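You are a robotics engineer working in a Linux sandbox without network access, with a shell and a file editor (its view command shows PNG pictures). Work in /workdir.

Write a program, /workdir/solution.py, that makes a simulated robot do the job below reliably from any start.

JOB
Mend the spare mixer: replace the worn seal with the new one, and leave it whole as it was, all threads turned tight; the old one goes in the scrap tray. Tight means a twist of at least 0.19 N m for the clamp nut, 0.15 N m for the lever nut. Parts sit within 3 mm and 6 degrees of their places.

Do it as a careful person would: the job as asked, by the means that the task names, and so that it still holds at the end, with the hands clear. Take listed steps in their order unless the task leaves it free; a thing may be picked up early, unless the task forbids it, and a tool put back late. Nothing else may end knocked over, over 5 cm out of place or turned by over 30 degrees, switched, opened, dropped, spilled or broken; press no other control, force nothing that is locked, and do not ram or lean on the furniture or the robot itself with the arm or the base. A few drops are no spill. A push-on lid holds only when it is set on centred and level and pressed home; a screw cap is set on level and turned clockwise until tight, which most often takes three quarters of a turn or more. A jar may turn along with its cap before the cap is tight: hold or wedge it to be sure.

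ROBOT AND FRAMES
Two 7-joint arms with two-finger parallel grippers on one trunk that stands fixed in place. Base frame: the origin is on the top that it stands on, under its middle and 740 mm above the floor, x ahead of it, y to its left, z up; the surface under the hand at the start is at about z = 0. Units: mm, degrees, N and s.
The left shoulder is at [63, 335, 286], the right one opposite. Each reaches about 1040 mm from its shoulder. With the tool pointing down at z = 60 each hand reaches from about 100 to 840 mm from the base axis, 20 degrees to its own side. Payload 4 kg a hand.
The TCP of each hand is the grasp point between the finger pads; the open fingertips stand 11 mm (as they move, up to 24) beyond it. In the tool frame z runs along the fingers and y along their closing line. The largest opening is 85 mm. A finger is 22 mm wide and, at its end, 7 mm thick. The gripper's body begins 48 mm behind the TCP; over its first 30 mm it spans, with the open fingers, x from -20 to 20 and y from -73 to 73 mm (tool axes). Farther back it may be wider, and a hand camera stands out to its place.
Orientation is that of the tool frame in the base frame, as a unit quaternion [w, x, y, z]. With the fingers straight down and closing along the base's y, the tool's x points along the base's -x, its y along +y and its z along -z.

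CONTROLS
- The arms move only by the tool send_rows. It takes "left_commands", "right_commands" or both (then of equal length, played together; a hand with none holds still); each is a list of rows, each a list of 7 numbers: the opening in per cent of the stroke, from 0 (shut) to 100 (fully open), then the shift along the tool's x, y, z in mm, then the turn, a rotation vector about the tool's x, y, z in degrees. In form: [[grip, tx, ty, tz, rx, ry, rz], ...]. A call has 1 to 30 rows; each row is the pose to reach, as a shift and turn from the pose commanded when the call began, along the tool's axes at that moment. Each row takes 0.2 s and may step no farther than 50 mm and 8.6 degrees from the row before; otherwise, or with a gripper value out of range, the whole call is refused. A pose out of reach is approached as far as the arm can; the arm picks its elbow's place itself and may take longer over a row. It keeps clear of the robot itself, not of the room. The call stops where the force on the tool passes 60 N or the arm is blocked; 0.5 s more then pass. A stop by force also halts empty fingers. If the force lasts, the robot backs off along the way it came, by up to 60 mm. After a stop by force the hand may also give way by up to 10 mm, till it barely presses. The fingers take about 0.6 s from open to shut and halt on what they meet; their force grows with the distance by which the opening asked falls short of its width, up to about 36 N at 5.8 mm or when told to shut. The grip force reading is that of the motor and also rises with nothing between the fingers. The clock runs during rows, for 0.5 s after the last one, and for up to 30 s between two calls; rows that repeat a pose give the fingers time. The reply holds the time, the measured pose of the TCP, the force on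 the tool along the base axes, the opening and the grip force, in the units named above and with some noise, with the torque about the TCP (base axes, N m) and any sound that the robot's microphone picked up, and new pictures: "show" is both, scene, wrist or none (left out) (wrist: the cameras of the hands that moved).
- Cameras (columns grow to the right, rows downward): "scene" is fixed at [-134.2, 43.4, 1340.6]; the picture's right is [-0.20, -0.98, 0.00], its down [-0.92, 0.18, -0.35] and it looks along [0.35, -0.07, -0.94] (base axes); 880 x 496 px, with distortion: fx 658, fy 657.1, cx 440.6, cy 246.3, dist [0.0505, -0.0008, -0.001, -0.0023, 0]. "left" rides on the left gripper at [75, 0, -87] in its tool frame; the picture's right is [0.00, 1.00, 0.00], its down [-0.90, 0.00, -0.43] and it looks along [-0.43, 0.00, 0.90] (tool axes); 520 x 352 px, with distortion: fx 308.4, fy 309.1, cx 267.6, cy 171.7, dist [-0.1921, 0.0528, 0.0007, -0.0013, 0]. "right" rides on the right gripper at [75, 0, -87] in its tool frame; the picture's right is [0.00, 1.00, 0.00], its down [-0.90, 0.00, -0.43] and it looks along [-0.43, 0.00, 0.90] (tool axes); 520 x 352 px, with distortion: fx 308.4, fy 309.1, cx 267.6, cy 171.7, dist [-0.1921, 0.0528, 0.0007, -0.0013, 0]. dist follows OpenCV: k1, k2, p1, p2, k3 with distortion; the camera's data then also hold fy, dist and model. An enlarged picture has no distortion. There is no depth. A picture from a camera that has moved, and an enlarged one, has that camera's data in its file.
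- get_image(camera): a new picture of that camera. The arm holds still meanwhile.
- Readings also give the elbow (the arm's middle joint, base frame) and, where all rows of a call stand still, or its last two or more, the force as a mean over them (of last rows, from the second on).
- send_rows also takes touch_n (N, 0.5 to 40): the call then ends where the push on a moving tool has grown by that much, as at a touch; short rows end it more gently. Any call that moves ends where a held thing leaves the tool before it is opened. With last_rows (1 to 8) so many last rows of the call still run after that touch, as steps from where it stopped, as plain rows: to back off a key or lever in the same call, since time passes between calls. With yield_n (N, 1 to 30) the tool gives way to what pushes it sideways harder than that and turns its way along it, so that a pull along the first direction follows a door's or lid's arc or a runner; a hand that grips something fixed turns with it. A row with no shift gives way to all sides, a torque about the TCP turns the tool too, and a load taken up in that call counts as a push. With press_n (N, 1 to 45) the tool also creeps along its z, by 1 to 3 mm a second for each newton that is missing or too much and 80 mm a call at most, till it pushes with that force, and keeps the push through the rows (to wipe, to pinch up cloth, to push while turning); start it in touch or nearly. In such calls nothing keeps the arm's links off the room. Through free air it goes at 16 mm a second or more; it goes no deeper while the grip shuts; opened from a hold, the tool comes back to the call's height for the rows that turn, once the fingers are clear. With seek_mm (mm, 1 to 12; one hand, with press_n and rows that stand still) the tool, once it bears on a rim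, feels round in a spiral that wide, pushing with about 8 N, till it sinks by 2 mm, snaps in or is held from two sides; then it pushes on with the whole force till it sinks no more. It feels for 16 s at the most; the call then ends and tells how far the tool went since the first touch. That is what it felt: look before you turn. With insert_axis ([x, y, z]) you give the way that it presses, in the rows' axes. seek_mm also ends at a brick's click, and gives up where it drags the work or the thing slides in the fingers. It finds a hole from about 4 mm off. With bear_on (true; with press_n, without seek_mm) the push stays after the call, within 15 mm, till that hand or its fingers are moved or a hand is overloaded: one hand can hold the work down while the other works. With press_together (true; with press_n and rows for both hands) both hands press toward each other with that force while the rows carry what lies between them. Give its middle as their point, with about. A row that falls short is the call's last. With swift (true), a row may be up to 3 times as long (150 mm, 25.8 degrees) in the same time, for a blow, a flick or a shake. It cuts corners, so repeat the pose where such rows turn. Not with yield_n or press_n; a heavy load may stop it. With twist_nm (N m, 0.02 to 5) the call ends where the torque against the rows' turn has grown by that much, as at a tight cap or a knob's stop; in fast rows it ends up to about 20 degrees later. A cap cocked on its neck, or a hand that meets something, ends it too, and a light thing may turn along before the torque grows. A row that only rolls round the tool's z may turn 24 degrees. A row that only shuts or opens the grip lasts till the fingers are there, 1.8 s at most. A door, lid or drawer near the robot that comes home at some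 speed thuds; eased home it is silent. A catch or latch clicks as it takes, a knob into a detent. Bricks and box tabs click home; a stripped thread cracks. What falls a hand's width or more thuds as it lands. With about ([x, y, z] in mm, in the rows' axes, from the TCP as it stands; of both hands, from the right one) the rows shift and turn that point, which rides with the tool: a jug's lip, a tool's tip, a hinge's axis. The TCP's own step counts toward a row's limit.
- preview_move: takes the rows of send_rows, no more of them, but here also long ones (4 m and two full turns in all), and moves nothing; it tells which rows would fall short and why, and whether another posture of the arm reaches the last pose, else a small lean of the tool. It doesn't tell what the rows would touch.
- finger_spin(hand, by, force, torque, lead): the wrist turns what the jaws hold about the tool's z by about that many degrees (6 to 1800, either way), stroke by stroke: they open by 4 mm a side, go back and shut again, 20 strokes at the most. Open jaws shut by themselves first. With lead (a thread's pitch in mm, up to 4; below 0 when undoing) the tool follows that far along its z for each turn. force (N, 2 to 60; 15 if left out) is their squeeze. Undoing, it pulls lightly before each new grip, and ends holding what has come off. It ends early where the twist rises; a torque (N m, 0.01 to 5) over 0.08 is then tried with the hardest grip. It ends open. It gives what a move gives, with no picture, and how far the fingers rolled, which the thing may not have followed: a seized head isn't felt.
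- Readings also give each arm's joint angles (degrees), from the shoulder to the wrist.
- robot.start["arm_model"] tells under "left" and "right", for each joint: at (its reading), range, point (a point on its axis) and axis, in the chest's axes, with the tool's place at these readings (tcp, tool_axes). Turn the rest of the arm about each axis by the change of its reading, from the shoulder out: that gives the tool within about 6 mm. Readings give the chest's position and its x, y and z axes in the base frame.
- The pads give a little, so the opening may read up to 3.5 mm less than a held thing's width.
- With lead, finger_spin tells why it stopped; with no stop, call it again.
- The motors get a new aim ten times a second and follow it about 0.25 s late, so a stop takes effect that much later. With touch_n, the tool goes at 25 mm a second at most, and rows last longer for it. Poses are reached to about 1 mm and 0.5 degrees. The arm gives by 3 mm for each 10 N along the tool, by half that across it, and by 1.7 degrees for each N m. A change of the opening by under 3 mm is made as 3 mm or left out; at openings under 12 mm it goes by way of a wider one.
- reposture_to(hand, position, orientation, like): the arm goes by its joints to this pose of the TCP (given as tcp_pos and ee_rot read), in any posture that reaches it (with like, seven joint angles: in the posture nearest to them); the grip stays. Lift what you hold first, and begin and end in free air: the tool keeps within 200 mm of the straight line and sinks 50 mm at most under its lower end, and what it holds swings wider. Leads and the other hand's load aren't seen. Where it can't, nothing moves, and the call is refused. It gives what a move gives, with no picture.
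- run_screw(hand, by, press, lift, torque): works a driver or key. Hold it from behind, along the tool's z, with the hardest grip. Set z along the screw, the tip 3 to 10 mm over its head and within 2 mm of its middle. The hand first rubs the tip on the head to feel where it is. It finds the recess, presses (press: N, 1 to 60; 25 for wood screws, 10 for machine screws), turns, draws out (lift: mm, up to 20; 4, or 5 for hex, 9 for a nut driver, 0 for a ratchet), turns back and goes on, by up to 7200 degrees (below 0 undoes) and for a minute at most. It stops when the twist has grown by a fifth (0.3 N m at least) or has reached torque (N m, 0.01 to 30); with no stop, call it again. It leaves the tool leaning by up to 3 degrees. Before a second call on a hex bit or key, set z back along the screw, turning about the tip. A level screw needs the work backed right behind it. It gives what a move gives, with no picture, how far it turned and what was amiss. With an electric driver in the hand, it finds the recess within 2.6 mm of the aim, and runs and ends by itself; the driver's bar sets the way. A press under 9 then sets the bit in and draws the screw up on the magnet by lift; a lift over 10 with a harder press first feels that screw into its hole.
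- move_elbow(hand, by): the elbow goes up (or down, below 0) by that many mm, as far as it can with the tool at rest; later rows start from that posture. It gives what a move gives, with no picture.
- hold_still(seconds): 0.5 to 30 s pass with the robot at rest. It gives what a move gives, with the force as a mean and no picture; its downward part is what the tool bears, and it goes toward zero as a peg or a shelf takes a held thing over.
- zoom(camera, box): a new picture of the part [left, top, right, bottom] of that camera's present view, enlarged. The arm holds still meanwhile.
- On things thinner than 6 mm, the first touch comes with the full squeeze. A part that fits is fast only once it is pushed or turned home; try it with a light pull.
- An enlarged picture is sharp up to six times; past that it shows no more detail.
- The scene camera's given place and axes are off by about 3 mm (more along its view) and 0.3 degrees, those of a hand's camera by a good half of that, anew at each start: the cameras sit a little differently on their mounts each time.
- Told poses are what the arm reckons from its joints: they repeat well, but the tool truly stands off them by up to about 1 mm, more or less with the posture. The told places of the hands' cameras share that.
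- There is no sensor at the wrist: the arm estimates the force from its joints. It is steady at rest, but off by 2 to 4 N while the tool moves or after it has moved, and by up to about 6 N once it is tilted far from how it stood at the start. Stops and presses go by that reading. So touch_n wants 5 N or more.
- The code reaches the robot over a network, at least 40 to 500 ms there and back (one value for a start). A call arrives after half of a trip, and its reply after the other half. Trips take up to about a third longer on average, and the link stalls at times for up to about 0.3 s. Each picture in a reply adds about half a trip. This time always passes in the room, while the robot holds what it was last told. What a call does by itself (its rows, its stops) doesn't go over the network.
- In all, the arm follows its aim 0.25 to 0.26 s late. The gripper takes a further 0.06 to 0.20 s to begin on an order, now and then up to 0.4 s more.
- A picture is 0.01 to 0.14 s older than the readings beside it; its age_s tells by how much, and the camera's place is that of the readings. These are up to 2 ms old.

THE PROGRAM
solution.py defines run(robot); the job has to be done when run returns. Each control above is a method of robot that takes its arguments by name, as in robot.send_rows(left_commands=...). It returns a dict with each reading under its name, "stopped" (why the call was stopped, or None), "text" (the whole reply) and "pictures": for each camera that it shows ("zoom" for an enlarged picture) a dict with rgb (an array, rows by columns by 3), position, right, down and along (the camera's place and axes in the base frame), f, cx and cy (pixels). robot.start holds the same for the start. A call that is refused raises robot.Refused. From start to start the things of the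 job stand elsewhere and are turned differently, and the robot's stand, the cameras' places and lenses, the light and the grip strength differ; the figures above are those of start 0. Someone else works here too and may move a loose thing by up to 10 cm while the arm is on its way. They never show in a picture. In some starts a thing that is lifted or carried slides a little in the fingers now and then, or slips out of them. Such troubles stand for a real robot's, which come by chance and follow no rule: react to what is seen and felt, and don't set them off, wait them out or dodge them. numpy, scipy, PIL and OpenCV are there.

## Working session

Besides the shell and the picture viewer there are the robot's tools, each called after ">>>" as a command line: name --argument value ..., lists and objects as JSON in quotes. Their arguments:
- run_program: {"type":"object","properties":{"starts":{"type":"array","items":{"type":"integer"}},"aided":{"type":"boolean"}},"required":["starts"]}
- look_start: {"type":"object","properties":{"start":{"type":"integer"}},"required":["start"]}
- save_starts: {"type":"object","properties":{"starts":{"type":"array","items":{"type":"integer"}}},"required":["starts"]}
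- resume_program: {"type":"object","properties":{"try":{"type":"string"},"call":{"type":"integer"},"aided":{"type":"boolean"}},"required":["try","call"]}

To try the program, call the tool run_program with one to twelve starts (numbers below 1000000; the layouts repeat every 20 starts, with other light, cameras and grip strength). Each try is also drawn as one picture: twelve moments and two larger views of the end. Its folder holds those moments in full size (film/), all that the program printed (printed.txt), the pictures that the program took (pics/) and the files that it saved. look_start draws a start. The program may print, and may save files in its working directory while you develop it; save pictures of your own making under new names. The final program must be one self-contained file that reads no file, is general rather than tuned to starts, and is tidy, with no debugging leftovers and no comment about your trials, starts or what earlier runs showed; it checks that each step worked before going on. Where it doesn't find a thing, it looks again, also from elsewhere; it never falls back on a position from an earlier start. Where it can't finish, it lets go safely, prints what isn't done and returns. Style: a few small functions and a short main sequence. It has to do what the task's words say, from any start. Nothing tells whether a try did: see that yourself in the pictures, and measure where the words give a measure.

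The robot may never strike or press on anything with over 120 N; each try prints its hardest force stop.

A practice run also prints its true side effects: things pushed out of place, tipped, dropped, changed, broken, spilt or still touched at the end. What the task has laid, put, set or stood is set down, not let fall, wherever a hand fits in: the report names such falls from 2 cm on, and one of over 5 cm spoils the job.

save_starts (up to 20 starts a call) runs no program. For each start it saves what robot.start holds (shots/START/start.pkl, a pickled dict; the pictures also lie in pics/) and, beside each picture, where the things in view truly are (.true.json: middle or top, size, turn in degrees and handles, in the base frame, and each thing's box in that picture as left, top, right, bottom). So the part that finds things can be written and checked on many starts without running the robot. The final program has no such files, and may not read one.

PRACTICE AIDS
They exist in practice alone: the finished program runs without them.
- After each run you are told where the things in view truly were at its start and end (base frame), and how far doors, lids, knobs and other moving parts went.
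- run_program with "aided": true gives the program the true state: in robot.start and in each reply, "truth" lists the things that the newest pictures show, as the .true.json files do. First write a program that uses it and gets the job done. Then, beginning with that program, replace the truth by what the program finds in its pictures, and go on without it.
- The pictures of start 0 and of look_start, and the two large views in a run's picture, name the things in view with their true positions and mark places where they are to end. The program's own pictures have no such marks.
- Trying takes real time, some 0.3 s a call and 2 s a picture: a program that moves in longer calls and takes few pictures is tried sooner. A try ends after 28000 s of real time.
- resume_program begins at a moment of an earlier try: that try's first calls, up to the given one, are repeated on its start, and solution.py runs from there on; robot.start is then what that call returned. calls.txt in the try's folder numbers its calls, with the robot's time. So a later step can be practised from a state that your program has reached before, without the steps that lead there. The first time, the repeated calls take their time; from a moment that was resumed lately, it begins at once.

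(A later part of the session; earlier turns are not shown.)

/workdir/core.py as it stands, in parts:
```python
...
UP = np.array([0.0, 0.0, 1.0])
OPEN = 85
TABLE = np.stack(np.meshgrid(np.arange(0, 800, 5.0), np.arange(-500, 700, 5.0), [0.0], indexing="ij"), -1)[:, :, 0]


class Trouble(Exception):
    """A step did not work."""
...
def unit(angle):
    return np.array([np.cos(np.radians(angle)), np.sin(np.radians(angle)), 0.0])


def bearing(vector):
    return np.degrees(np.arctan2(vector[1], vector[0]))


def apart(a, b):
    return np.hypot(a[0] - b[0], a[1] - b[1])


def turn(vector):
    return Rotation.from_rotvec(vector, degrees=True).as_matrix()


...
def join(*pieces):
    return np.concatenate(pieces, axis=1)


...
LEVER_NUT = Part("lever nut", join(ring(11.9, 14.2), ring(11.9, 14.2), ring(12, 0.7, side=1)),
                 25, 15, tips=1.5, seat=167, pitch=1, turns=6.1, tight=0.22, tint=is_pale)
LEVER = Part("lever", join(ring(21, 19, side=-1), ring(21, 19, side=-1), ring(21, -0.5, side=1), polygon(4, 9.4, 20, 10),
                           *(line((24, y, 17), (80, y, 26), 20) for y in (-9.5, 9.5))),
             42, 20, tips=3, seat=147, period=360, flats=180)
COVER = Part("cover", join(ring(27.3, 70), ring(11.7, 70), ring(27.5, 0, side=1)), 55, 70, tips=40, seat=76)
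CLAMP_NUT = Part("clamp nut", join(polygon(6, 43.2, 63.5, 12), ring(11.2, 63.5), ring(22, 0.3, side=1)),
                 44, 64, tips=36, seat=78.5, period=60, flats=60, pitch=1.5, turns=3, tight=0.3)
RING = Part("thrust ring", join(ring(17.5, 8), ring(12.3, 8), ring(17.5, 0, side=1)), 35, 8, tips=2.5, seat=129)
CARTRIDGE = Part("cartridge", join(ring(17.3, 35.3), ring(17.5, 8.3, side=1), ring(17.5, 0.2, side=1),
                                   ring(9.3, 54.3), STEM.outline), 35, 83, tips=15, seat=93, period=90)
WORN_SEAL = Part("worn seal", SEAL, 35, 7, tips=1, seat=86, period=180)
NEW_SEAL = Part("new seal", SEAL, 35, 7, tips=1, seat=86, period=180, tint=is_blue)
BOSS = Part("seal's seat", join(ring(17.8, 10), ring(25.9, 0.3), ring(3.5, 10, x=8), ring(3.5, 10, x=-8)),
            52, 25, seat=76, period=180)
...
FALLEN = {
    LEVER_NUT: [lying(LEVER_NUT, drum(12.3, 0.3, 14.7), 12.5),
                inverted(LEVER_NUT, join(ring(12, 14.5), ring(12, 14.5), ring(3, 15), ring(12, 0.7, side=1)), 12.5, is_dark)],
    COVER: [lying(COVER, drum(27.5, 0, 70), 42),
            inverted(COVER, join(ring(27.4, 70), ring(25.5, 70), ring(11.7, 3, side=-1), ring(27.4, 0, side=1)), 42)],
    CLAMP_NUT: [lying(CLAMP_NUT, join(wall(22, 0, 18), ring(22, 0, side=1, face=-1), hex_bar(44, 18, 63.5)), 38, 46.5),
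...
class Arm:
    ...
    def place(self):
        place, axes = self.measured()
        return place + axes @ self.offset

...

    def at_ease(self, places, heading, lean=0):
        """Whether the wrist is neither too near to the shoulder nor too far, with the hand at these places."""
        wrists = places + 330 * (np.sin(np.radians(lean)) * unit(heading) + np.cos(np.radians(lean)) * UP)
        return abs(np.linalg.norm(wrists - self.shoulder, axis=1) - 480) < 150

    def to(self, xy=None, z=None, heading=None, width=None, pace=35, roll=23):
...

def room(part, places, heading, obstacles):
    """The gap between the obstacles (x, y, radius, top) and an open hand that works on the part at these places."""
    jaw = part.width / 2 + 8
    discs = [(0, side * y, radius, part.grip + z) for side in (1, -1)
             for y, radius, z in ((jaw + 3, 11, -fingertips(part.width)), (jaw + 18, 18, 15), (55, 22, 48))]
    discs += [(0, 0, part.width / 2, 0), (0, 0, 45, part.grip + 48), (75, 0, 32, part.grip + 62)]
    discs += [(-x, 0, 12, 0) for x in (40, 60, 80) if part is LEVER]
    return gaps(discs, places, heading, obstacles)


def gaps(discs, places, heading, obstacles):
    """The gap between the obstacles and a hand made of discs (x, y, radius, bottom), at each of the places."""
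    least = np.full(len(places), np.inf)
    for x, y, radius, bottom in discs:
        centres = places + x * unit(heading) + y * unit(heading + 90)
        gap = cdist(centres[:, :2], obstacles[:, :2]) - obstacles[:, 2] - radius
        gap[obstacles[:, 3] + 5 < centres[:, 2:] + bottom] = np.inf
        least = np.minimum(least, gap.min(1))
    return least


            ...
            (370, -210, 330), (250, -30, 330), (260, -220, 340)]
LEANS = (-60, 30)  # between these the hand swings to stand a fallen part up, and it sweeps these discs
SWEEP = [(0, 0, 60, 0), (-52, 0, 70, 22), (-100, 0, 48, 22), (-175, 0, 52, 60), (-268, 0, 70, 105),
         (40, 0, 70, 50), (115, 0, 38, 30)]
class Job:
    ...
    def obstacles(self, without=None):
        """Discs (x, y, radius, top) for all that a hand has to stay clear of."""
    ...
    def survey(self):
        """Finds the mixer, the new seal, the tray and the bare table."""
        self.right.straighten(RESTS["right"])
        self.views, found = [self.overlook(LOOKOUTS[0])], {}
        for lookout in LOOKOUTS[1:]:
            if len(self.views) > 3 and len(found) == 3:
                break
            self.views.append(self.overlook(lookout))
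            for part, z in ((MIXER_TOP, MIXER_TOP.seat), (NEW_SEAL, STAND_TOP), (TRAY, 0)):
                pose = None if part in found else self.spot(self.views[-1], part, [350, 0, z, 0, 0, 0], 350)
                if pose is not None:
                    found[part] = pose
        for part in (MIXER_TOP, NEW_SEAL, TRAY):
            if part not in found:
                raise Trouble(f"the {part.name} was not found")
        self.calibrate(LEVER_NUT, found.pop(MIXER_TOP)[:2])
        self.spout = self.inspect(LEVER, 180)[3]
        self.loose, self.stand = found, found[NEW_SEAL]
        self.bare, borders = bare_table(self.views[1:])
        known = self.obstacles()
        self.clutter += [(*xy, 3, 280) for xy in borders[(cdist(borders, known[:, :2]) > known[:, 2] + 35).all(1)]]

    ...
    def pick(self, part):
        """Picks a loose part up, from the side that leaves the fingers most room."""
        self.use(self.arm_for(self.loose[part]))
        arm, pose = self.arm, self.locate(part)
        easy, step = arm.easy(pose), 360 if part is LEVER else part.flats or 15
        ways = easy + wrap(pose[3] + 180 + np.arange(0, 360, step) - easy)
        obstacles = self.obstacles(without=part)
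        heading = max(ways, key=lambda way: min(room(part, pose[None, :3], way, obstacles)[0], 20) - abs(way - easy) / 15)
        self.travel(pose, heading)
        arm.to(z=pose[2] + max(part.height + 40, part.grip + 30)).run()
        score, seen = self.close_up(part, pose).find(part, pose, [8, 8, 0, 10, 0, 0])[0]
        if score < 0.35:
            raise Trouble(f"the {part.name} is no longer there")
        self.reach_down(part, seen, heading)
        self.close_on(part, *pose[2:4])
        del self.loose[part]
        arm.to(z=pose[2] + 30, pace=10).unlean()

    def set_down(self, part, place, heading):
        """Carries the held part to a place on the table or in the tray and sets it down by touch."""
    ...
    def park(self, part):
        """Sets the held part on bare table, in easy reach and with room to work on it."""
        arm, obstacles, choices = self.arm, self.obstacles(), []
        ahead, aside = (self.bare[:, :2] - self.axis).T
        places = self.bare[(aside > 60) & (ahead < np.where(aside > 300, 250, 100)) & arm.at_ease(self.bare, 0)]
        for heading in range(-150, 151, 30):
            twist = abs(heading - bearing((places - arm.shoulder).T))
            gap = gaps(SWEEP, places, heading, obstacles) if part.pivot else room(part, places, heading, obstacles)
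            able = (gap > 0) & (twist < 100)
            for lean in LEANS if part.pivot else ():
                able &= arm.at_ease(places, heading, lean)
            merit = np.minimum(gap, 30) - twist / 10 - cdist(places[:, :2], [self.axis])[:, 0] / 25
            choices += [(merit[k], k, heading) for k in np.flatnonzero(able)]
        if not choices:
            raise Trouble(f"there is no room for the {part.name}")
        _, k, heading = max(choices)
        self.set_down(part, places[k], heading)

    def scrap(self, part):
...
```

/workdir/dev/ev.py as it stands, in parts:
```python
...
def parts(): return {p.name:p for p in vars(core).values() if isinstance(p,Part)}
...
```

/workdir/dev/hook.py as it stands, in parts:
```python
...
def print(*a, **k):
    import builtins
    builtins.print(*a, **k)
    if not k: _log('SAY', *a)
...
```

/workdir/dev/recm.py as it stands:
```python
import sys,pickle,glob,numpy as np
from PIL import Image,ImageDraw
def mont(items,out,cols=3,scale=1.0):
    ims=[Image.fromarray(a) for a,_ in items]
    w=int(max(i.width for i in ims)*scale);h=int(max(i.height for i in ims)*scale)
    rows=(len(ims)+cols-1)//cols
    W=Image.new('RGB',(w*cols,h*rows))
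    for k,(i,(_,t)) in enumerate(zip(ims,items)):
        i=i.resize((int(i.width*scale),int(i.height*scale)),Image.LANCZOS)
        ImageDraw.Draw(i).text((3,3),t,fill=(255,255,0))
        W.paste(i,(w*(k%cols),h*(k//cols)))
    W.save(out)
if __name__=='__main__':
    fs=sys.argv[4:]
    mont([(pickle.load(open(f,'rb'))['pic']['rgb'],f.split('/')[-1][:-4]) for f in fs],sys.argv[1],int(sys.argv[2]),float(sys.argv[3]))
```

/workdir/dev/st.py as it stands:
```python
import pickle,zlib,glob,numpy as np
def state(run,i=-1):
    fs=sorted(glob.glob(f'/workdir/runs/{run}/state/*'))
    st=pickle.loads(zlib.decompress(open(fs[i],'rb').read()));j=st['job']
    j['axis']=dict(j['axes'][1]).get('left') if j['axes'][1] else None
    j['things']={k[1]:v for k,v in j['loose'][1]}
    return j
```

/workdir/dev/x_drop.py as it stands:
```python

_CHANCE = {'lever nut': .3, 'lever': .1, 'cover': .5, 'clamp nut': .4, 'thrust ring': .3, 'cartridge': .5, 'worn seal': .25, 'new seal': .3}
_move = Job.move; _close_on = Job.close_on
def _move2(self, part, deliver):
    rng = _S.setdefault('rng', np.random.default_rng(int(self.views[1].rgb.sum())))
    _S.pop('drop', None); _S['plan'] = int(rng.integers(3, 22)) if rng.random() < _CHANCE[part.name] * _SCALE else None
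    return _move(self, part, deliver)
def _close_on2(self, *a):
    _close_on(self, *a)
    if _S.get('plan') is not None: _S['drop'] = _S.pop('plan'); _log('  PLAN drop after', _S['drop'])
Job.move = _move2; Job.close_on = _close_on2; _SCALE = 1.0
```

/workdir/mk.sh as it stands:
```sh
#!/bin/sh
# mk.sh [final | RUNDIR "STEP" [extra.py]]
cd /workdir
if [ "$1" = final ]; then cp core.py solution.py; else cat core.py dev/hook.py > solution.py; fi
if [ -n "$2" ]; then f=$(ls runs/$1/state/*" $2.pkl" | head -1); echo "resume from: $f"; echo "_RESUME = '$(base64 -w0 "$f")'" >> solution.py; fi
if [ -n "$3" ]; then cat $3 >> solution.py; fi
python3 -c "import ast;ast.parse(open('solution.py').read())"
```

```bash
cd /workdir/dev && cat > p1.py <<'E'
from ev import *
from st import state
class A(Arm):
    def __init__(s): s.shoulder=np.array([60,330,286.]);s.side='left'
for run in ['022_start100','022_start101','022_start102','022_start103','022_start106','022_start108','022_start110','022_start114']:
    j=state(run,1)
    job=Job.__new__(Job);job.arm=A();job.axes={'left':j['axis']};job.spout=j['spout'];job.stack=[BOSS,WORN_SEAL,CARTRIDGE,RING,CLAMP_NUT,COVER,LEVER,LEVER_NUT]
    P=parts();job.loose={P[k]:v for k,v in j['things'].items()};job.stand=job.loose[NEW_SEAL];job.bare=j['bare'];job.clutter=[(*xy,3,280) for xy in j['clutter']]
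    out=[];t0=time.time()
    def sd(part,place,heading):
        out.append(f"{part.name[:7]}{'/f' if part.pivot else ''} {place[:2].astype(int)} h{heading} r{apart(place,job.arm.shoulder):.0f}")
        if not part.pivot: job.loose[part]=np.array([*place,heading+180,0,0])
    job.set_down=sd
    for p in (LEVER_NUT,LEVER,COVER,CLAMP_NUT,RING,CARTRIDGE):
        job.stack.pop()
        for q in ([FALLEN[p][0]] if p in (COVER,CARTRIDGE) else [])+[p]:
            try: job.park(q)
            except Trouble as e: out.append('!!'+str(e))
    print(run,j['axis'],len(j['bare']),len(j['clutter']),f'{time.time()-t0:.1f}s\n   ',' | '.join(out))
E
python3 p1.py
```

```text
022_start100 [ 279.3 -121.4] 4868 560 5.4s
    lever n [380 240] h-30 r332 | lever [430 300] h0 r371 | !!there is no room for the cover | cover [460 220] h0 r415 | clamp n [290  10] h-60 r394 | thrust  [500 350] h0 r440 | !!there is no room for the cartridge | cartrid [390 390] h0 r335
022_start101 [278.5 -19.6] 5121 616 2.2s
    lever n [390 290] h0 r332 | lever [440 350] h0 r381 | !!there is no room for the cover | cover [520 370] h0 r462 | clamp n [380 420] h30 r332 | thrust  [450 490] h30 r422 | !!there is no room for the cartridge | cartrid [520 480] h30 r484
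022_start102 [328.3 -21.1] 5126 546 3.9s
    lever n [450 330] h0 r390 | lever [390 360] h0 r331 | !!there is no room for the cover | cover [320 120] h-30 r334 | clamp n [510 370] h0 r452 | thrust  [370 450] h30 r332 | !!there is no room for the cartridge | cartrid [440 440] h0 r396
022_start103 [ 280.1 -119.5] 4807 648 5.3s
    lever n [250  30] h-30 r355 | lever [450 210] h-30 r408 | !!there is no room for the cover | cover [390 320] h0 r330 | clamp n [300   0] h-60 r408 | thrust  [500 280] h0 r443 | !!there is no room for the cartridge | cartrid [470 370] h0 r412
022_start106 [328.5 -69.2] 5193 574 4.8s
    lever n [390 290] h0 r332 | lever [530 270] h0 r474 | !!there is no room for the cover | cover [450 340] h0 r390 | clamp n [220  40] h0 r331 | thrust  [550 380] h0 r493 | !!there is no room for the cartridge | cartrid [380 420] h0 r332
022_start108 [ 229.  -120.8] 5524 783 5.2s
    lever n [240  10] h-60 r367 | lever [390 240] h0 r342 | !!there is no room for the cover | cover [390 330] h0 r330 | clamp n [470 350] h0 r410 | thrust  [300  20] h-120 r392 | !!there is no room for the cartridge | cartrid [300 -30] h-90 r433
022_start110 [ 377.9 -220.2] 5825 742 13.4s
    lever n [300 -70] h-60 r466 | lever [270 -10] h-60 r400 | cover/f [490 150] h30 r466 | cover [220 -80] h-60 r440 | clamp n [350 -20] h-60 r455 | thrust  [430  90] h-30 r441 | cartrid/f [510 240] h30 r459 | cartrid [330  60] h-60 r382
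022_start114 [378.8 -70.8] 5609 605 6.2s
    lever n [360 140] h-30 r355 | lever [400 220] h-30 r357 | cover/f [550 330] h60 r490 | cover [490 230] h0 r441 | clamp n [230 -10] h-30 r380 | thrust  [390 320] h0 r330 | cartrid/f [  0 690] h30 r365 | cartrid [570 230] h0 r520
```

```bash
cd /workdir/dev && cat > p2.py <<'E'
from ev import *
from st import state
it=[]
for run in ['022_start100','022_start101','022_start102','022_start106','022_start108','022_start110']:
    j=state(run,-1 if run[-3:] in('102',) else 1);im=np.zeros((500,600,3),np.uint8)
    px=lambda p:(int((700-p[1])/2),int((900-p[0])/2))
    for b in j['bare']: cv2.circle(im,px(b),2,(120,100,60),-1)
    for c in j['clutter']: cv2.circle(im,px(c),1,(255,0,0),-1)
    cv2.circle(im,px(j['axis']),37,(255,255,255),1);cv2.circle(im,px((0,0)),75,(255,255,255),1);cv2.circle(im,px((60,330)),5,(0,255,0),-1)
    for r in (165,315): cv2.circle(im,px((60,330)),r,(0,120,0),1)
    for k,v in j['things'].items(): cv2.circle(im,px(v),25 if 'tray' in k else 10,(0,200,255),1)
    it.append((im,run))
mont(it,'/tmp/m.png',3,0.8)
E
python3 p2.py
```

```text
(no output)
```

View /tmp/m.png

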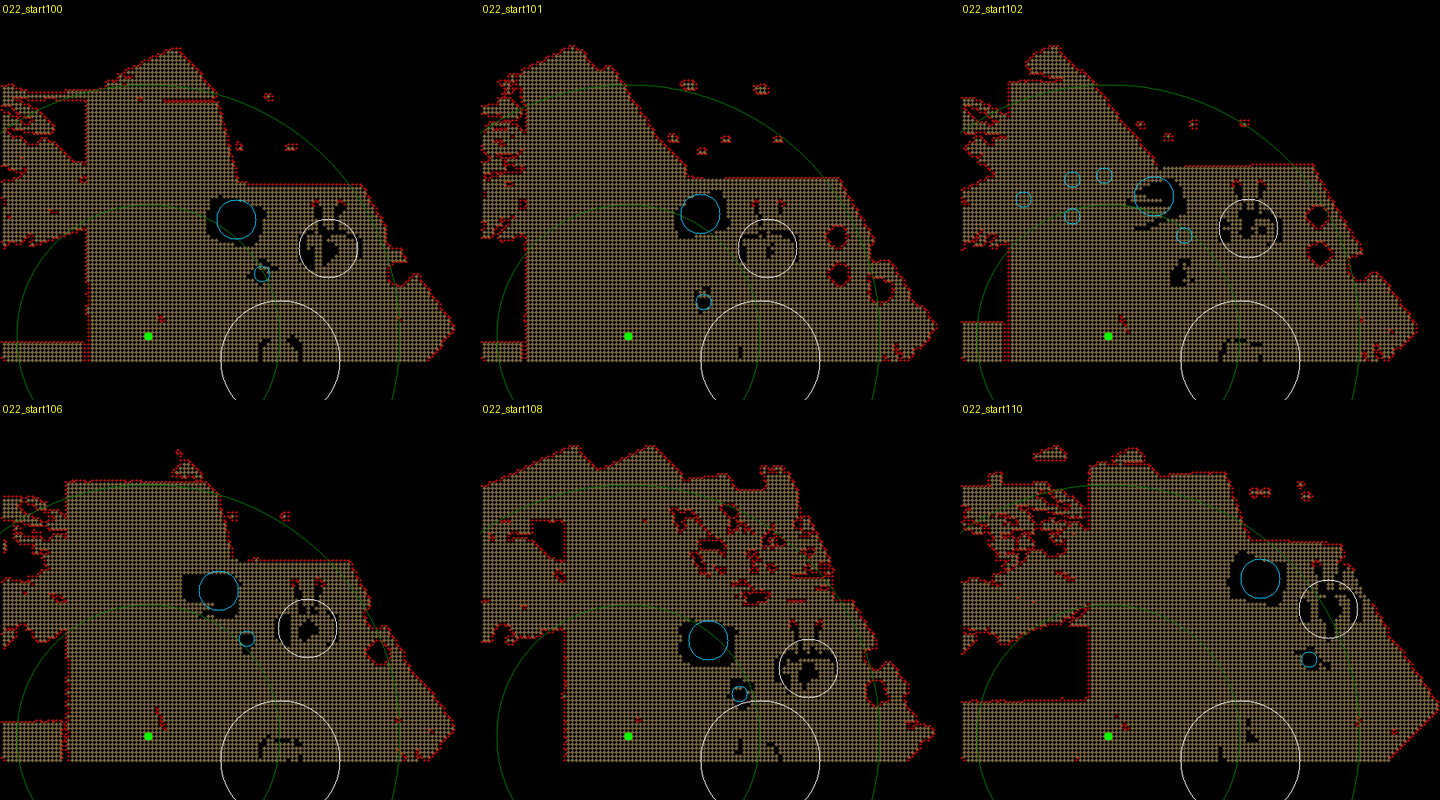

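```bash
cd /workdir && python3 - <<'E'
s=open('core.py').read()
def rep(a,b,n=1):
    global s
    assert s.count(a)==n,(a,s.count(a))
    s=s.replace(a,b)
rep("axis=1) - 480) < 150","axis=1) - 475) < (210 if lean else 140)")
rep('''        for heading in range(-150, 151, 30):
            twist = abs(heading - bearing((places - arm.shoulder).T))
            gap = gaps(SWEEP, places, heading, obstacles) if part.pivot else room(part, places, heading, obstacles)
            able = (gap > 0) & (twist < 100)
            for lean in LEANS if part.pivot else ():
                able &= arm.at_ease(places, heading, lean)
            merit = np.minimum(gap, 30) - twist / 10 - cdist(places[:, :2], [self.axis])[:, 0] / 25
            choices += [(merit[k], k, heading) for k in np.flatnonzero(able)]
        if not choices:
            raise Trouble(f"there is no room for the {part.name}")
        _, k, heading = max(choices)
        self.set_down(part, places[k], heading)
''','''        for heading in range(-160, 161, 20):
            twist = abs(heading - bearing((places - arm.shoulder).T))
            able = np.all([twist < 100] + [arm.at_ease(places, heading, lean) for lean in LEANS if part.pivot], 0)
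            gap = gaps(SWEEP if part.pivot else hand_round(part), places[able], heading, obstacles)
            merit = np.minimum(gap, 30) - twist[able] / 10 - cdist(places[able, :2], [self.axis])[:, 0] / 25
            choices += [(value, place, heading) for value, place in zip(merit[gap > 0], places[able][gap > 0])]
        if not choices:
            raise Trouble(f"there is no room for the {part.name}")
        self.set_down(part, *max(choices, key=lambda choice: choice[0])[1:])
''')
rep('''def room(part, places, heading, obstacles):
    """The gap between the obstacles (x, y, radius, top) and an open hand that works on the part at these places."""''','''def hand_round(part):
    """Discs (x, y, radius, bottom) for a part and the open hand round it."""''')
rep('''    discs += [(-x, 0, 12, 0) for x in (40, 60, 80) if part is LEVER]
    return gaps(discs, places, heading, obstacles)
''','''    return discs + [(-x, 0, 12, 0) for x in (40, 60, 80) if part is LEVER]
''')
rep('"""The gap between the obstacles and a hand made of discs (x, y, radius, bottom), at each of the places."""','"""The gap between the obstacles (x, y, radius, top) and a hand made of discs, at each of the places."""')
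rep('''        obstacles = self.obstacles(without=part)
        heading = max(ways, key=lambda way: min(room(part, pose[None, :3], way, obstacles)[0], 20) - abs(way - easy) / 15)
''','''        room = [gaps(hand_round(part), pose[None, :3], way, self.obstacles(without=part))[0] for way in ways]
        heading = ways[np.argmax(np.minimum(room, 20) - abs(ways - easy) / 15)]
''')
open('core.py','w').write(s)
E
cd dev; sed -i 's/if p in (COVER,CARTRIDGE)/if p in (COVER,CLAMP_NUT,CARTRIDGE)/' p1.py; python3 p1.py
```

```text
022_start100 [ 279.3 -121.4] 4868 560 2.8s
    lever n [380 240] h-20 r332 | lever [500 250] h-20 r447 | !!there is no room for the cover | cover [300   0] h-60 r408 | !!there is no room for the clamp nut | clamp n [400 340] h0 r340 | thrust  [500 350] h0 r440 | !!there is no room for the cartridge | cartrid [460 190] h80 r424
022_start101 [278.5 -19.6] 5121 616 1.7s
    lever n [390 290] h0 r332 | lever [440 350] h0 r381 | cover/f [520 490] h0 r487 | cover [380 420] h20 r332 | clamp n/f [510 500] h0 r481 | clamp n [520 360] h0 r461 | thrust  [460 490] h20 r431 | !!there is no room for the cartridge | cartrid [500 430] h-60 r451
022_start102 [328.3 -21.1] 5126 546 2.7s
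    lever n [450 330] h0 r390 | lever [390 370] h0 r332 | cover/f [520 490] h0 r487 | cover [310 110] h-40 r333 | clamp n/f [520 490] h0 r487 | clamp n [510 370] h0 r452 | thrust  [400 460] h20 r364 | !!there is no room for the cartridge | cartrid [470 480] h20 r437
022_start103 [ 280.1 -119.5] 4807 648 3.2s
    lever n [250  20] h-40 r364 | lever [450 210] h-20 r408 | cover/f [500 360] h40 r441 | cover [410 300] h0 r351 | !!there is no room for the clamp nut | clamp n [500 270] h0 r444 | thrust  [320  10] h-80 r412 | !!there is no room for the cartridge | cartrid [460 390] h20 r404
022_start106 [328.5 -69.2] 5193 574 2.9s
    lever n [390 290] h0 r332 | lever [530 240] h-20 r479 | cover/f [530 360] h-20 r471 | cover [450 340] h0 r390 | !!there is no room for the clamp nut | clamp n [230  40] h-20 r336 | thrust  [560 330] h20 r500 | !!there is no room for the cartridge | cartrid [380 440] h20 r338
022_start108 [ 229.  -120.8] 5524 783 2.6s
    lever n [240  10] h-60 r367 | lever [390 250] h-20 r340 | !!there is no room for the cover | cover [410 330] h0 r350 | !!there is no room for the clamp nut | clamp n [470 280] h-20 r413 | thrust  [300  10] h-140 r400 | !!there is no room for the cartridge | cartrid [470 380] h40 r413
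022_start110 [ 377.9 -220.2] 5825 742 8.0s
    lever n [300 -70] h-60 r466 | lever [270 -10] h-60 r400 | cover/f [520 120] h0 r506 | cover [220 -80] h-60 r440 | clamp n/f [520 120] h0 r506 | clamp n [350 -20] h-60 r455 | thrust  [330  80] h-40 r368 | cartrid/f [520 120] h0 r506 | cartrid [410  80] h-40 r430
022_start114 [378.8 -70.8] 5609 605 3.8s
    lever n [350 140] h-40 r347 | lever [390 220] h-20 r348 | cover/f [560 290] h-20 r502 | cover [480 230] h-20 r432 | clamp n/f [540 340] h-20 r480 | clamp n [230 -10] h-40 r380 | thrust  [400 320] h0 r340 | cartrid/f [570 340] h-20 r510 | cartrid [560 230] h0 r510
```

```bash
cd /workdir && python3 - <<'E'
s=open('core.py').read()
def rep(a,b,n=1):
    global s
    assert s.count(a)==n,(a,s.count(a))
    s=s.replace(a,b)
rep('''    def at_ease(self, places, heading, lean=0):
        """Whether the wrist is neither too near to the shoulder nor too far, with the hand at these places."""
        wrists = places + 330 * (np.sin(np.radians(lean)) * unit(heading) + np.cos(np.radians(lean)) * UP)
        return abs(np.linalg.norm(wrists - self.shoulder, axis=1) - 475) < (210 if lean else 140)
''','''    def can_swing(self, places, heading):
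        """Whether the wrist stays neither too near to the shoulder nor too far while the hand swings at these places."""
        wrists = [places + 330 * turn(lean * unit(heading + 90)) @ UP for lean in (0, *LEANS)]
        return (abs(np.linalg.norm(wrists - self.shoulder, axis=2) - 475) < 210).all(0)
''')
rep('''        places = self.bare[(aside > 60) & (ahead < np.where(aside > 300, 250, 100)) & arm.at_ease(self.bare, 0)]
''','''        places = self.bare[(aside > 60) & (ahead < np.where(aside > 300, 250, 100))]
        reach = cdist(places[:, :2], [arm.shoulder[:2]])[:, 0]
''')
rep('''            able = np.all([twist < 100] + [arm.at_ease(places, heading, lean) for lean in LEANS if part.pivot], 0)
''','''            able = (twist < 100) & (arm.can_swing(places, heading) if part.pivot else abs(reach - 475) < 145)
''')
rep('''- cdist(places[able, :2], [self.axis])[:, 0] / 25
''','''- cdist(places[able, :2], [self.axis])[:, 0] / 25
            merit += np.minimum(reach[able], 360) / 4
''')
rep("LEANS = (-60, 30)  # between these the hand swings to stand a fallen part up, and it sweeps these discs\n","")
rep("OPEN = 85\n","OPEN = 85\nLEANS = (-60, 30)  # between these the hand swings to stand a fallen part up\n")
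open('core.py','w').write(s)
E
cd dev; python3 p1.py
```

```text
022_start100 [ 279.3 -121.4] 4868 560 3.5s
    lever n [440 220] h-20 r396 | lever [420 310] h0 r361 | !!there is no room for the cover | cover [510 240] h-20 r459 | !!there is no room for the clamp nut | clamp n [290  10] h-60 r394 | thrust  [490 380] h20 r433 | !!there is no room for the cartridge | cartrid [400 400] h0 r347
022_start101 [278.5 -19.6] 5121 616 2.1s
    lever n [420 290] h0 r362 | lever [470 350] h0 r410 | cover/f [520 490] h0 r487 | cover [410 420] h20 r361 | clamp n/f [520 510] h0 r494 | clamp n [500 420] h20 r449 | thrust  [370 510] h-60 r358 | cartrid/f [310 430] h80 r269 | cartrid [490 510] h-60 r466
022_start102 [328.3 -21.1] 5126 546 2.8s
    lever n [450 330] h0 r390 | lever [410 420] h20 r361 | cover/f [530 500] h0 r500 | cover [310 110] h-40 r333 | clamp n/f [530 500] h0 r500 | clamp n [510 370] h0 r452 | thrust  [450 490] h20 r422 | !!there is no room for the cartridge | cartrid [520 480] h20 r484
022_start103 [ 280.1 -119.5] 4807 648 3.4s
    lever n [250  20] h-40 r364 | lever [450 210] h-20 r408 | cover/f [500 360] h40 r441 | cover [420 300] h0 r361 | clamp n/f [330 360] h60 r272 | clamp n [500 270] h0 r444 | thrust  [320  10] h-80 r412 | cartrid/f [330 360] h60 r272 | cartrid [470 390] h20 r414
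022_start106 [328.5 -69.2] 5193 574 3.1s
    lever n [420 290] h0 r362 | lever [550 240] h-20 r498 | cover/f [530 360] h-20 r471 | cover [510 330] h0 r450 | clamp n/f [400 420] h60 r352 | clamp n [420 360] h0 r361 | thrust  [560 430] h20 r510 | cartrid/f [320 370] h80 r263 | cartrid [230  30] h20 r345
022_start108 [ 229.  -120.8] 5524 783 3.1s
    lever n [240  10] h-60 r367 | lever [410 240] h0 r361 | cover/f [380 400] h80 r328 | cover [430 320] h0 r370 | clamp n/f [340 380] h60 r284 | clamp n [290  20] h-40 r386 | thrust  [400 420] h-80 r352 | cartrid/f [320 370] h60 r263 | cartrid [290 -30] h-80 r427
022_start110 [ 377.9 -220.2] 5825 742 7.7s
    lever n [300 -70] h-60 r466 | lever [270 -10] h-60 r400 | cover/f [520 120] h0 r506 | cover [220 -80] h-60 r440 | clamp n/f [520 120] h0 r506 | clamp n [350 -20] h-60 r455 | thrust  [330  80] h-40 r368 | cartrid/f [520 120] h0 r506 | cartrid [410  80] h-40 r430
022_start114 [378.8 -70.8] 5609 605 3.8s
    lever n [360 130] h-20 r361 | lever [410 230] h-20 r364 | cover/f [560 290] h-20 r502 | cover [500 230] h-20 r451 | clamp n/f [570 340] h-20 r510 | clamp n [230 -10] h-40 r380 | thrust  [420 330] h0 r360 | cartrid/f [580 350] h-20 r520 | cartrid [580 230] h0 r530
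```

```bash
cd /workdir && sed -i 's/merit = np.minimum(gap, 30) - twist/merit = np.minimum(gap, 18) - twist/; s/self.clutter += \[(\*xy, 3, 280)/self.clutter += [(*xy, -10, 280)/; s/range(-160, 161, 20)/range(-160, 161, 10)/' core.py && cd dev && sed -i 's/(\*xy,3,280)/(*xy,-10,280)/' p1.py && python3 p1.py
```

```text
022_start100 [ 279.3 -121.4] 4868 560 7.9s
    lever n [330   0] h-80 r426 | lever [450 200] h-20 r411 | cover/f [520 340] h30 r460 | cover [280  10] h-60 r388 | clamp n/f [520 340] h30 r460 | clamp n [420 270] h-10 r365 | thrust  [510 210] h-10 r466 | cartrid/f [340 380] h60 r284 | cartrid [360 -40] h-90 r476
022_start101 [278.5 -19.6] 5121 616 4.4s
    lever n [420 290] h-10 r362 | lever [470 340] h0 r410 | cover/f [510 450] h-10 r466 | cover [420 400] h10 r367 | clamp n/f [510 510] h0 r485 | clamp n [520 380] h10 r463 | thrust  [470 490] h20 r440 | cartrid/f [310 430] h80 r269 | cartrid [380 510] h30 r367
022_start102 [328.3 -21.1] 5126 546 6.8s
    lever n [380 100] h-80 r394 | lever [450 320] h0 r390 | cover/f [540 420] h-10 r488 | cover [320 110] h-40 r341 | clamp n/f [540 420] h-10 r488 | clamp n [420 380] h10 r363 | thrust  [510 340] h0 r450 | cartrid/f [530 480] h0 r493 | cartrid [560 370] h10 r502
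022_start103 [ 280.1 -119.5] 4807 648 7.5s
    lever n [270  10] h-50 r383 | lever [460 190] h-20 r424 | cover/f [460 360] h40 r401 | cover [350   0] h-90 r439 | clamp n/f [460 360] h40 r401 | clamp n [530 190] h-20 r490 | thrust  [250  60] h-40 r330 | cartrid/f [460 360] h40 r401 | cartrid [220 -20] h-20 r385
022_start106 [328.5 -69.2] 5193 574 9.1s
    lever n [240  20] h-80 r358 | lever [520 240] h-10 r469 | cover/f [540 340] h-20 r480 | cover [390  40] h20 r439 | clamp n/f [540 340] h-20 r480 | clamp n [420 310] h0 r361 | thrust  [510 330] h0 r450 | cartrid/f [540 420] h-10 r488 | cartrid [570 290] h0 r512
022_start108 [ 229.  -120.8] 5524 783 8.3s
    lever n [240  10] h-60 r367 | lever [410 220] h-10 r367 | cover/f [470 370] h40 r412 | cover [300  10] h-40 r400 | clamp n/f [470 370] h40 r412 | clamp n [470 250] h-10 r418 | thrust  [420 350] h0 r361 | cartrid/f [460 670] h70 r525 | cartrid [320 -40] h-50 r452
022_start110 [ 377.9 -220.2] 5825 742 14.8s
    lever n [350 -80] h-50 r502 | lever [280 -80] h-60 r465 | cover/f [520 100] h-10 r514 | cover [360 -20] h-50 r461 | clamp n/f [520 100] h-10 r514 | clamp n [ 210 -100] h-70 r455 | thrust  [290  50] h-50 r362 | cartrid/f [520 100] h-10 r514 | cartrid [ 140 -160] h-80 r496
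022_start114 [378.8 -70.8] 5609 605 8.1s
    lever n [370 110] h-40 r380 | lever [400 200] h-20 r364 | cover/f [540 260] h-30 r485 | cover [230 -10] h-50 r380 | clamp n/f [540 260] h-30 r485 | clamp n [470 200] h-20 r430 | thrust  [560 230] h-10 r510 | cartrid/f [580 330] h-10 r520 | cartrid [420 280] h-10 r363
```

```bash
cd /workdir && ./mk.sh "" "" dev/x_drop.py
```

```text
(no output)
```

>>> run_program --starts '[120,121,122,123,128,134]' --aided true

```text
start 120: the program ran to its end; ended at 48 s after 25 calls; force stops 0; side effects: none; picture: runs/023_start120/film.png
truly, at the start (base frame, mm): new seal middle [215.0, 46.0, 22.0], turned -119.0 degrees; mixer lever middle [246.0, -120.0, 162.0], turned -90.0 degrees; chrome cover middle [279.0, -120.0, 111.0], turned -90.0 degrees; lever nut middle [279.0, -120.0, 174.0], turned -90.0 degrees; scrap tray top [349.0, 111.0, 4.0], turned -105.0 degrees; yellow plum jar middle [289.0, -380.0, 35.0], turned -90.0 degrees; glass lid middle [309.0, -290.0, 7.0], turned -90.0 degrees; spare mixer leaflet middle [538.0, -109.0, 133.0], turned -91.0 degrees; glass lid middle [379.0, -380.0, 7.0], turned -90.0 degrees; scrap tray middle [349.0, 111.0, 13.0], turned -105.0 degrees; cherry jar middle [199.0, -385.0, 35.0], turned -90.0 degrees; glass lid middle [219.0, -295.0, 7.0], turned -90.0 degrees; yellow plum jar middle [284.0, -470.0, 35.0], turned -90.0 degrees; seal stand middle [215.0, 46.0, 9.0], turned 61.0 degrees; glass lid middle [374.0, -475.0, 7.0], turned -90.0 degrees; cherry jar middle [194.0, -475.0, 35.0], turned -90.0 degrees
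truly, at the end (base frame, mm): new seal middle [215.0, 46.0, 22.0], turned -119.0 degrees; mixer lever middle [246.0, -120.0, 162.0], turned -90.0 degrees; chrome cover middle [279.0, -120.0, 111.0], turned -90.0 degrees; lever nut middle [279.0, -120.0, 174.0], turned -90.0 degrees; glass lid middle [309.0, -290.0, 7.0], turned -90.0 degrees; seal stand middle [215.0, 46.0, 9.0], turned 61.0 degrees; glass lid middle [219.0, -295.0, 7.0], turned -90.0 degrees; spare mixer leaflet middle [538.0, -109.0, 133.0], turned -91.0 degrees; yellow plum jar middle [289.0, -380.0, 35.0], turned -90.0 degrees; scrap tray middle [349.0, 111.0, 13.0], turned -105.0 degrees; cherry jar middle [199.0, -385.0, 35.0], turned -90.0 degrees; glass lid middle [379.0, -380.0, 7.0], turned -90.0 degrees; preserving rack middle [289.0, -640.0, 15.0], turned -90.0 degrees; yellow plum jar middle [284.0, -470.0, 35.0], turned -90.0 degrees; preserving leaflet middle [546.0, -640.0, 133.0], turned -90.0 degrees; cherry jar middle [194.0, -475.0, 35.0], turned -90.0 degrees
FAILED _pickle.PicklingError: Can't pickle <class '<run_path>.View'>: import of module '<run_path>' failed

start 121: the program ran to its end; ended at 57 s after 25 calls; force stops 0; side effects: none; picture: runs/023_start121/film.png
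truly, at the start (base frame, mm): new seal middle [146.0, 138.0, 22.0], turned -58.0 degrees; mixer lever middle [246.0, -20.0, 162.0], turned -90.0 degrees; chrome cover middle [279.0, -20.0, 111.0], turned -90.0 degrees; lever nut middle [279.0, -20.0, 174.0], turned -90.0 degrees; scrap tray top [363.0, 148.0, 4.0], turned -79.0 degrees; spare mixer leaflet middle [550.0, -24.0, 133.0], turned -90.0 degrees; glass lid middle [309.0, -190.0, 7.0], turned -90.0 degrees; yellow plum jar middle [289.0, -280.0, 35.0], turned -90.0 degrees; glass lid middle [219.0, -195.0, 7.0], turned -90.0 degrees; glass lid middle [379.0, -280.0, 7.0], turned -90.0 degrees; cherry jar middle [199.0, -285.0, 35.0], turned -90.0 degrees; scrap tray middle [363.0, 148.0, 13.0], turned -79.0 degrees
truly, at the end (base frame, mm): new seal middle [146.0, 138.0, 22.0], turned -58.0 degrees; mixer lever middle [246.0, -20.0, 162.0], turned -90.0 degrees; chrome cover middle [279.0, -20.0, 111.0], turned -90.0 degrees; lever nut middle [279.0, -20.0, 174.0], turned -90.0 degrees; scrap tray top [363.0, 148.0, 4.0], turned -79.0 degrees; glass lid middle [309.0, -190.0, 7.0], turned -90.0 degrees; glass lid middle [219.0, -195.0, 7.0], turned -90.0 degrees; scrap tray middle [363.0, 148.0, 13.0], turned -79.0 degrees; spare mixer leaflet middle [550.0, -24.0, 133.0], turned -90.0 degrees; seal stand middle [146.0, 138.0, 9.0], turned 122.0 degrees; yellow plum jar middle [289.0, -280.0, 35.0], turned -90.0 degrees; cherry jar middle [199.0, -285.0, 35.0], turned -90.0 degrees; glass lid middle [379.0, -280.0, 7.0], turned -90.0 degrees; preserving rack middle [289.0, -540.0, 15.0], turned -90.0 degrees; preserving leaflet middle [546.0, -540.0, 133.0], turned -90.0 degrees; yellow plum jar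 middle [284.0, -370.0, 35.0], turned -90.0 degrees
FAILED _pickle.PicklingError: Can't pickle <class '<run_path>.View'>: import of module '<run_path>' failed

start 122: the program ran to its end; ended at 54 s after 25 calls; force stops 0; side effects: none; picture: runs/023_start122/film.png
truly, at the start (base frame, mm): new seal middle [217.0, 153.0, 22.0], turned -83.0 degrees; mixer lever middle [296.0, -20.0, 162.0], turned -90.0 degrees; chrome cover middle [329.0, -20.0, 111.0], turned -90.0 degrees; lever nut middle [329.0, -20.0, 174.0], turned -90.0 degrees; scrap tray top [393.0, 211.0, 4.0], turned -68.0 degrees; yellow plum jar middle [339.0, -280.0, 35.0], turned -90.0 degrees; glass lid middle [359.0, -190.0, 7.0], turned -90.0 degrees; glass lid middle [269.0, -195.0, 7.0], turned -90.0 degrees; cherry jar middle [249.0, -285.0, 35.0], turned -90.0 degrees; spare mixer leaflet middle [585.0, 7.0, 133.0], turned -89.0 degrees; glass lid middle [429.0, -280.0, 7.0], turned -90.0 degrees; scrap tray middle [393.0, 211.0, 13.0], turned -68.0 degrees; yellow plum jar middle [334.0, -370.0, 35.0], turned -90.0 degrees; seal stand middle [217.0, 153.0, 9.0], turned 97.0 degrees
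truly, at the end (base frame, mm): new seal middle [217.0, 153.0, 22.0], turned -83.0 degrees; mixer lever middle [296.0, -20.0, 162.0], turned -90.0 degrees; chrome cover middle [329.0, -20.0, 111.0], turned -90.0 degrees; lever nut middle [329.0, -20.0, 174.0], turned -90.0 degrees; scrap tray top [393.0, 211.0, 4.0], turned -68.0 degrees; glass lid middle [359.0, -190.0, 7.0], turned -90.0 degrees; glass lid middle [269.0, -195.0, 7.0], turned -90.0 degrees; spare mixer leaflet middle [585.0, 7.0, 133.0], turned -89.0 degrees; seal stand middle [217.0, 153.0, 9.0], turned 97.0 degrees; yellow plum jar middle [339.0, -280.0, 35.0], turned -90.0 degrees; scrap tray middle [393.0, 211.0, 13.0], turned -68.0 degrees; cherry jar middle [249.0, -285.0, 35.0], turned -90.0 degrees; glass lid middle [429.0, -280.0, 7.0], turned -90.0 degrees; preserving rack middle [339.0, -540.0, 15.0], turned -90.0 degrees; yellow plum jar middle [334.0, -370.0, 35.0], turned -90.0 degrees; cherry jar middle [244.0, -375.0, 35.0], turned -90.0 degrees
FAILED _pickle.PicklingError: Can't pickle <class '<run_path>.View'>: import of module '<run_path>' failed

start 123: the program ran to its end; ended at 51 s after 25 calls; force stops 0; side effects: none; picture: runs/023_start123/film.png
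truly, at the start (base frame, mm): new seal middle [156.0, 6.0, 22.0], turned -71.0 degrees; mixer lever middle [246.0, -120.0, 162.0], turned -90.0 degrees; chrome cover middle [279.0, -120.0, 111.0], turned -90.0 degrees; lever nut middle [279.0, -120.0, 174.0], turned -90.0 degrees; scrap tray top [345.0, 117.0, 4.0], turned -87.0 degrees; yellow plum jar middle [289.0, -380.0, 35.0], turned -90.0 degrees; glass lid middle [309.0, -290.0, 7.0], turned -90.0 degrees; glass lid middle [379.0, -380.0, 7.0], turned -90.0 degrees; spare mixer leaflet middle [540.0, -127.0, 133.0], turned -88.0 degrees; cherry jar middle [199.0, -385.0, 35.0], turned -90.0 degrees; yellow plum jar middle [284.0, -470.0, 35.0], turned -90.0 degrees; glass lid middle [219.0, -295.0, 7.0], turned -90.0 degrees; glass lid middle [374.0, -475.0, 7.0], turned -90.0 degrees; cherry jar middle [194.0, -475.0, 35.0], turned -90.0 degrees; scrap tray middle [345.0, 117.0, 13.0], turned -87.0 degrees
truly, at the end (base frame, mm): new seal middle [156.0, 6.0, 22.0], turned -71.0 degrees; mixer lever middle [246.0, -120.0, 162.0], turned -90.0 degrees; chrome cover middle [279.0, -120.0, 111.0], turned -90.0 degrees; lever nut middle [279.0, -120.0, 174.0], turned -90.0 degrees; scrap tray top [345.0, 117.0, 4.0], turned -87.0 degrees; glass lid middle [309.0, -290.0, 7.0], turned -90.0 degrees; seal stand middle [156.0, 6.0, 9.0], turned 109.0 degrees; glass lid middle [219.0, -295.0, 7.0], turned -90.0 degrees; spare mixer leaflet middle [540.0, -127.0, 133.0], turned -88.0 degrees; yellow plum jar middle [289.0, -380.0, 35.0], turned -90.0 degrees; scrap tray middle [345.0, 117.0, 13.0], turned -87.0 degrees; cherry jar middle [199.0, -385.0, 35.0], turned -90.0 degrees; glass lid middle [379.0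, -380.0, 7.0], turned -90.0 degrees; preserving rack middle [289.0, -640.0, 15.0], turned -90.0 degrees; yellow plum jar middle [284.0, -470.0, 35.0], turned -90.0 degrees; preserving leaflet middle [546.0, -640.0, 133.0], turned -90.0 degrees
FAILED _pickle.PicklingError: Can't pickle <class '<run_path>.View'>: import of module '<run_path>' failed

start 128: the program ran to its end; ended at 54 s after 25 calls; force stops 0; side effects: none; picture: runs/023_start128/film.png
truly, at the start (base frame, mm): new seal middle [166.0, 47.0, 22.0], turned -108.0 degrees; mixer lever middle [196.0, -120.0, 162.0], turned -90.0 degrees; chrome cover middle [229.0, -120.0, 111.0], turned -90.0 degrees; lever nut middle [229.0, -120.0, 174.0], turned -90.0 degrees; scrap tray top [297.0, 126.0, 4.0], turned -97.0 degrees; spare mixer leaflet middle [493.0, -100.0, 133.0], turned -88.0 degrees; scrap tray middle [297.0, 126.0, 13.0], turned -97.0 degrees; yellow plum jar middle [239.0, -380.0, 35.0], turned -90.0 degrees; glass lid middle [259.0, -290.0, 7.0], turned -90.0 degrees; cherry jar middle [149.0, -385.0, 35.0], turned -90.0 degrees; glass lid middle [169.0, -295.0, 7.0], turned -90.0 degrees
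truly, at the end (base frame, mm): new seal middle [166.0, 47.0, 22.0], turned -108.0 degrees; mixer lever middle [196.0, -120.0, 162.0], turned -90.0 degrees; chrome cover middle [229.0, -120.0, 111.0], turned -90.0 degrees; lever nut middle [229.0, -120.0, 174.0], turned -90.0 degrees; scrap tray top [297.0, 126.0, 4.0], turned -97.0 degrees; glass lid middle [259.0, -290.0, 7.0], turned -90.0 degrees; seal stand middle [166.0, 47.0, 9.0], turned 72.0 degrees; glass lid middle [169.0, -295.0, 7.0], turned -90.0 degrees; spare mixer leaflet middle [493.0, -100.0, 133.0], turned -88.0 degrees; yellow plum jar middle [239.0, -380.0, 35.0], turned -90.0 degrees; scrap tray middle [297.0, 126.0, 13.0], turned -97.0 degrees; cherry jar middle [149.0, -385.0, 35.0], turned -90.0 degrees; glass lid middle [329.0, -380.0, 7.0], turned -90.0 degrees; preserving leaflet middle [496.0, -640.0, 133.0], turned -90.0 degrees; preserving rack middle [239.0, -640.0, 15.0], turned -90.0 degrees; yellow plum jar middle [234.0, -470.0, 35.0], turned -90.0 degrees
FAILED _pickle.PicklingError: Can't pickle <class '<run_path>.View'>: import of module '<run_path>' failed

start 134: the program ran to its end; ended at 52 s after 25 calls; force stops 0; side effects: none; picture: runs/023_start134/film.png
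truly, at the start (base frame, mm): new seal middle [303.0, 46.0, 22.0], turned -127.0 degrees; mixer lever middle [346.0, -70.0, 162.0], turned -90.0 degrees; chrome cover middle [379.0, -70.0, 111.0], turned -90.0 degrees; lever nut middle [379.0, -70.0, 174.0], turned -90.0 degrees; scrap tray top [461.0, 96.0, 4.0], turned -97.0 degrees; yellow plum jar middle [389.0, -330.0, 35.0], turned -90.0 degrees; glass lid middle [409.0, -240.0, 7.0], turned -90.0 degrees; spare mixer leaflet middle [646.0, -127.0, 133.0], turned -91.0 degrees; glass lid middle [319.0, -245.0, 7.0], turned -90.0 degrees; cherry jar middle [299.0, -335.0, 35.0], turned -90.0 degrees; glass lid middle [479.0, -330.0, 7.0], turned -90.0 degrees; yellow plum jar middle [384.0, -420.0, 35.0], turned -90.0 degrees; cherry jar middle [294.0, -425.0, 35.0], turned -90.0 degrees; glass lid middle [474.0, -425.0, 7.0], turned -90.0 degrees
truly, at the end (base frame, mm): new seal middle [303.0, 46.0, 22.0], turned -127.0 degrees; mixer lever middle [346.0, -70.0, 162.0], turned -90.0 degrees; chrome cover middle [379.0, -70.0, 111.0], turned -90.0 degrees; lever nut middle [379.0, -70.0, 174.0], turned -90.0 degrees; scrap tray top [461.0, 96.0, 4.0], turned -97.0 degrees; seal stand middle [303.0, 46.0, 9.0], turned 53.0 degrees; glass lid middle [409.0, -240.0, 7.0], turned -90.0 degrees; glass lid middle [319.0, -245.0, 7.0], turned -90.0 degrees; scrap tray middle [461.0, 96.0, 13.0], turned -97.0 degrees; spare mixer leaflet middle [646.0, -127.0, 133.0], turned -91.0 degrees; yellow plum jar middle [389.0, -330.0, 35.0], turned -90.0 degrees; cherry jar middle [299.0, -335.0, 35.0], turned -90.0 degrees; glass lid middle [479.0, -330.0, 7.0], turned -90.0 degrees; preserving rack middle [389.0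, -590.0, 15.0], turned -90.0 degrees; yellow plum jar middle [384.0, -420.0, 35.0], turned -90.0 degrees; cherry jar middle [294.0, -425.0, 35.0], turned -90.0 degrees
FAILED _pickle.PicklingError: Can't pickle <class '<run_path>.View'>: import of module '<run_path>' failed
```

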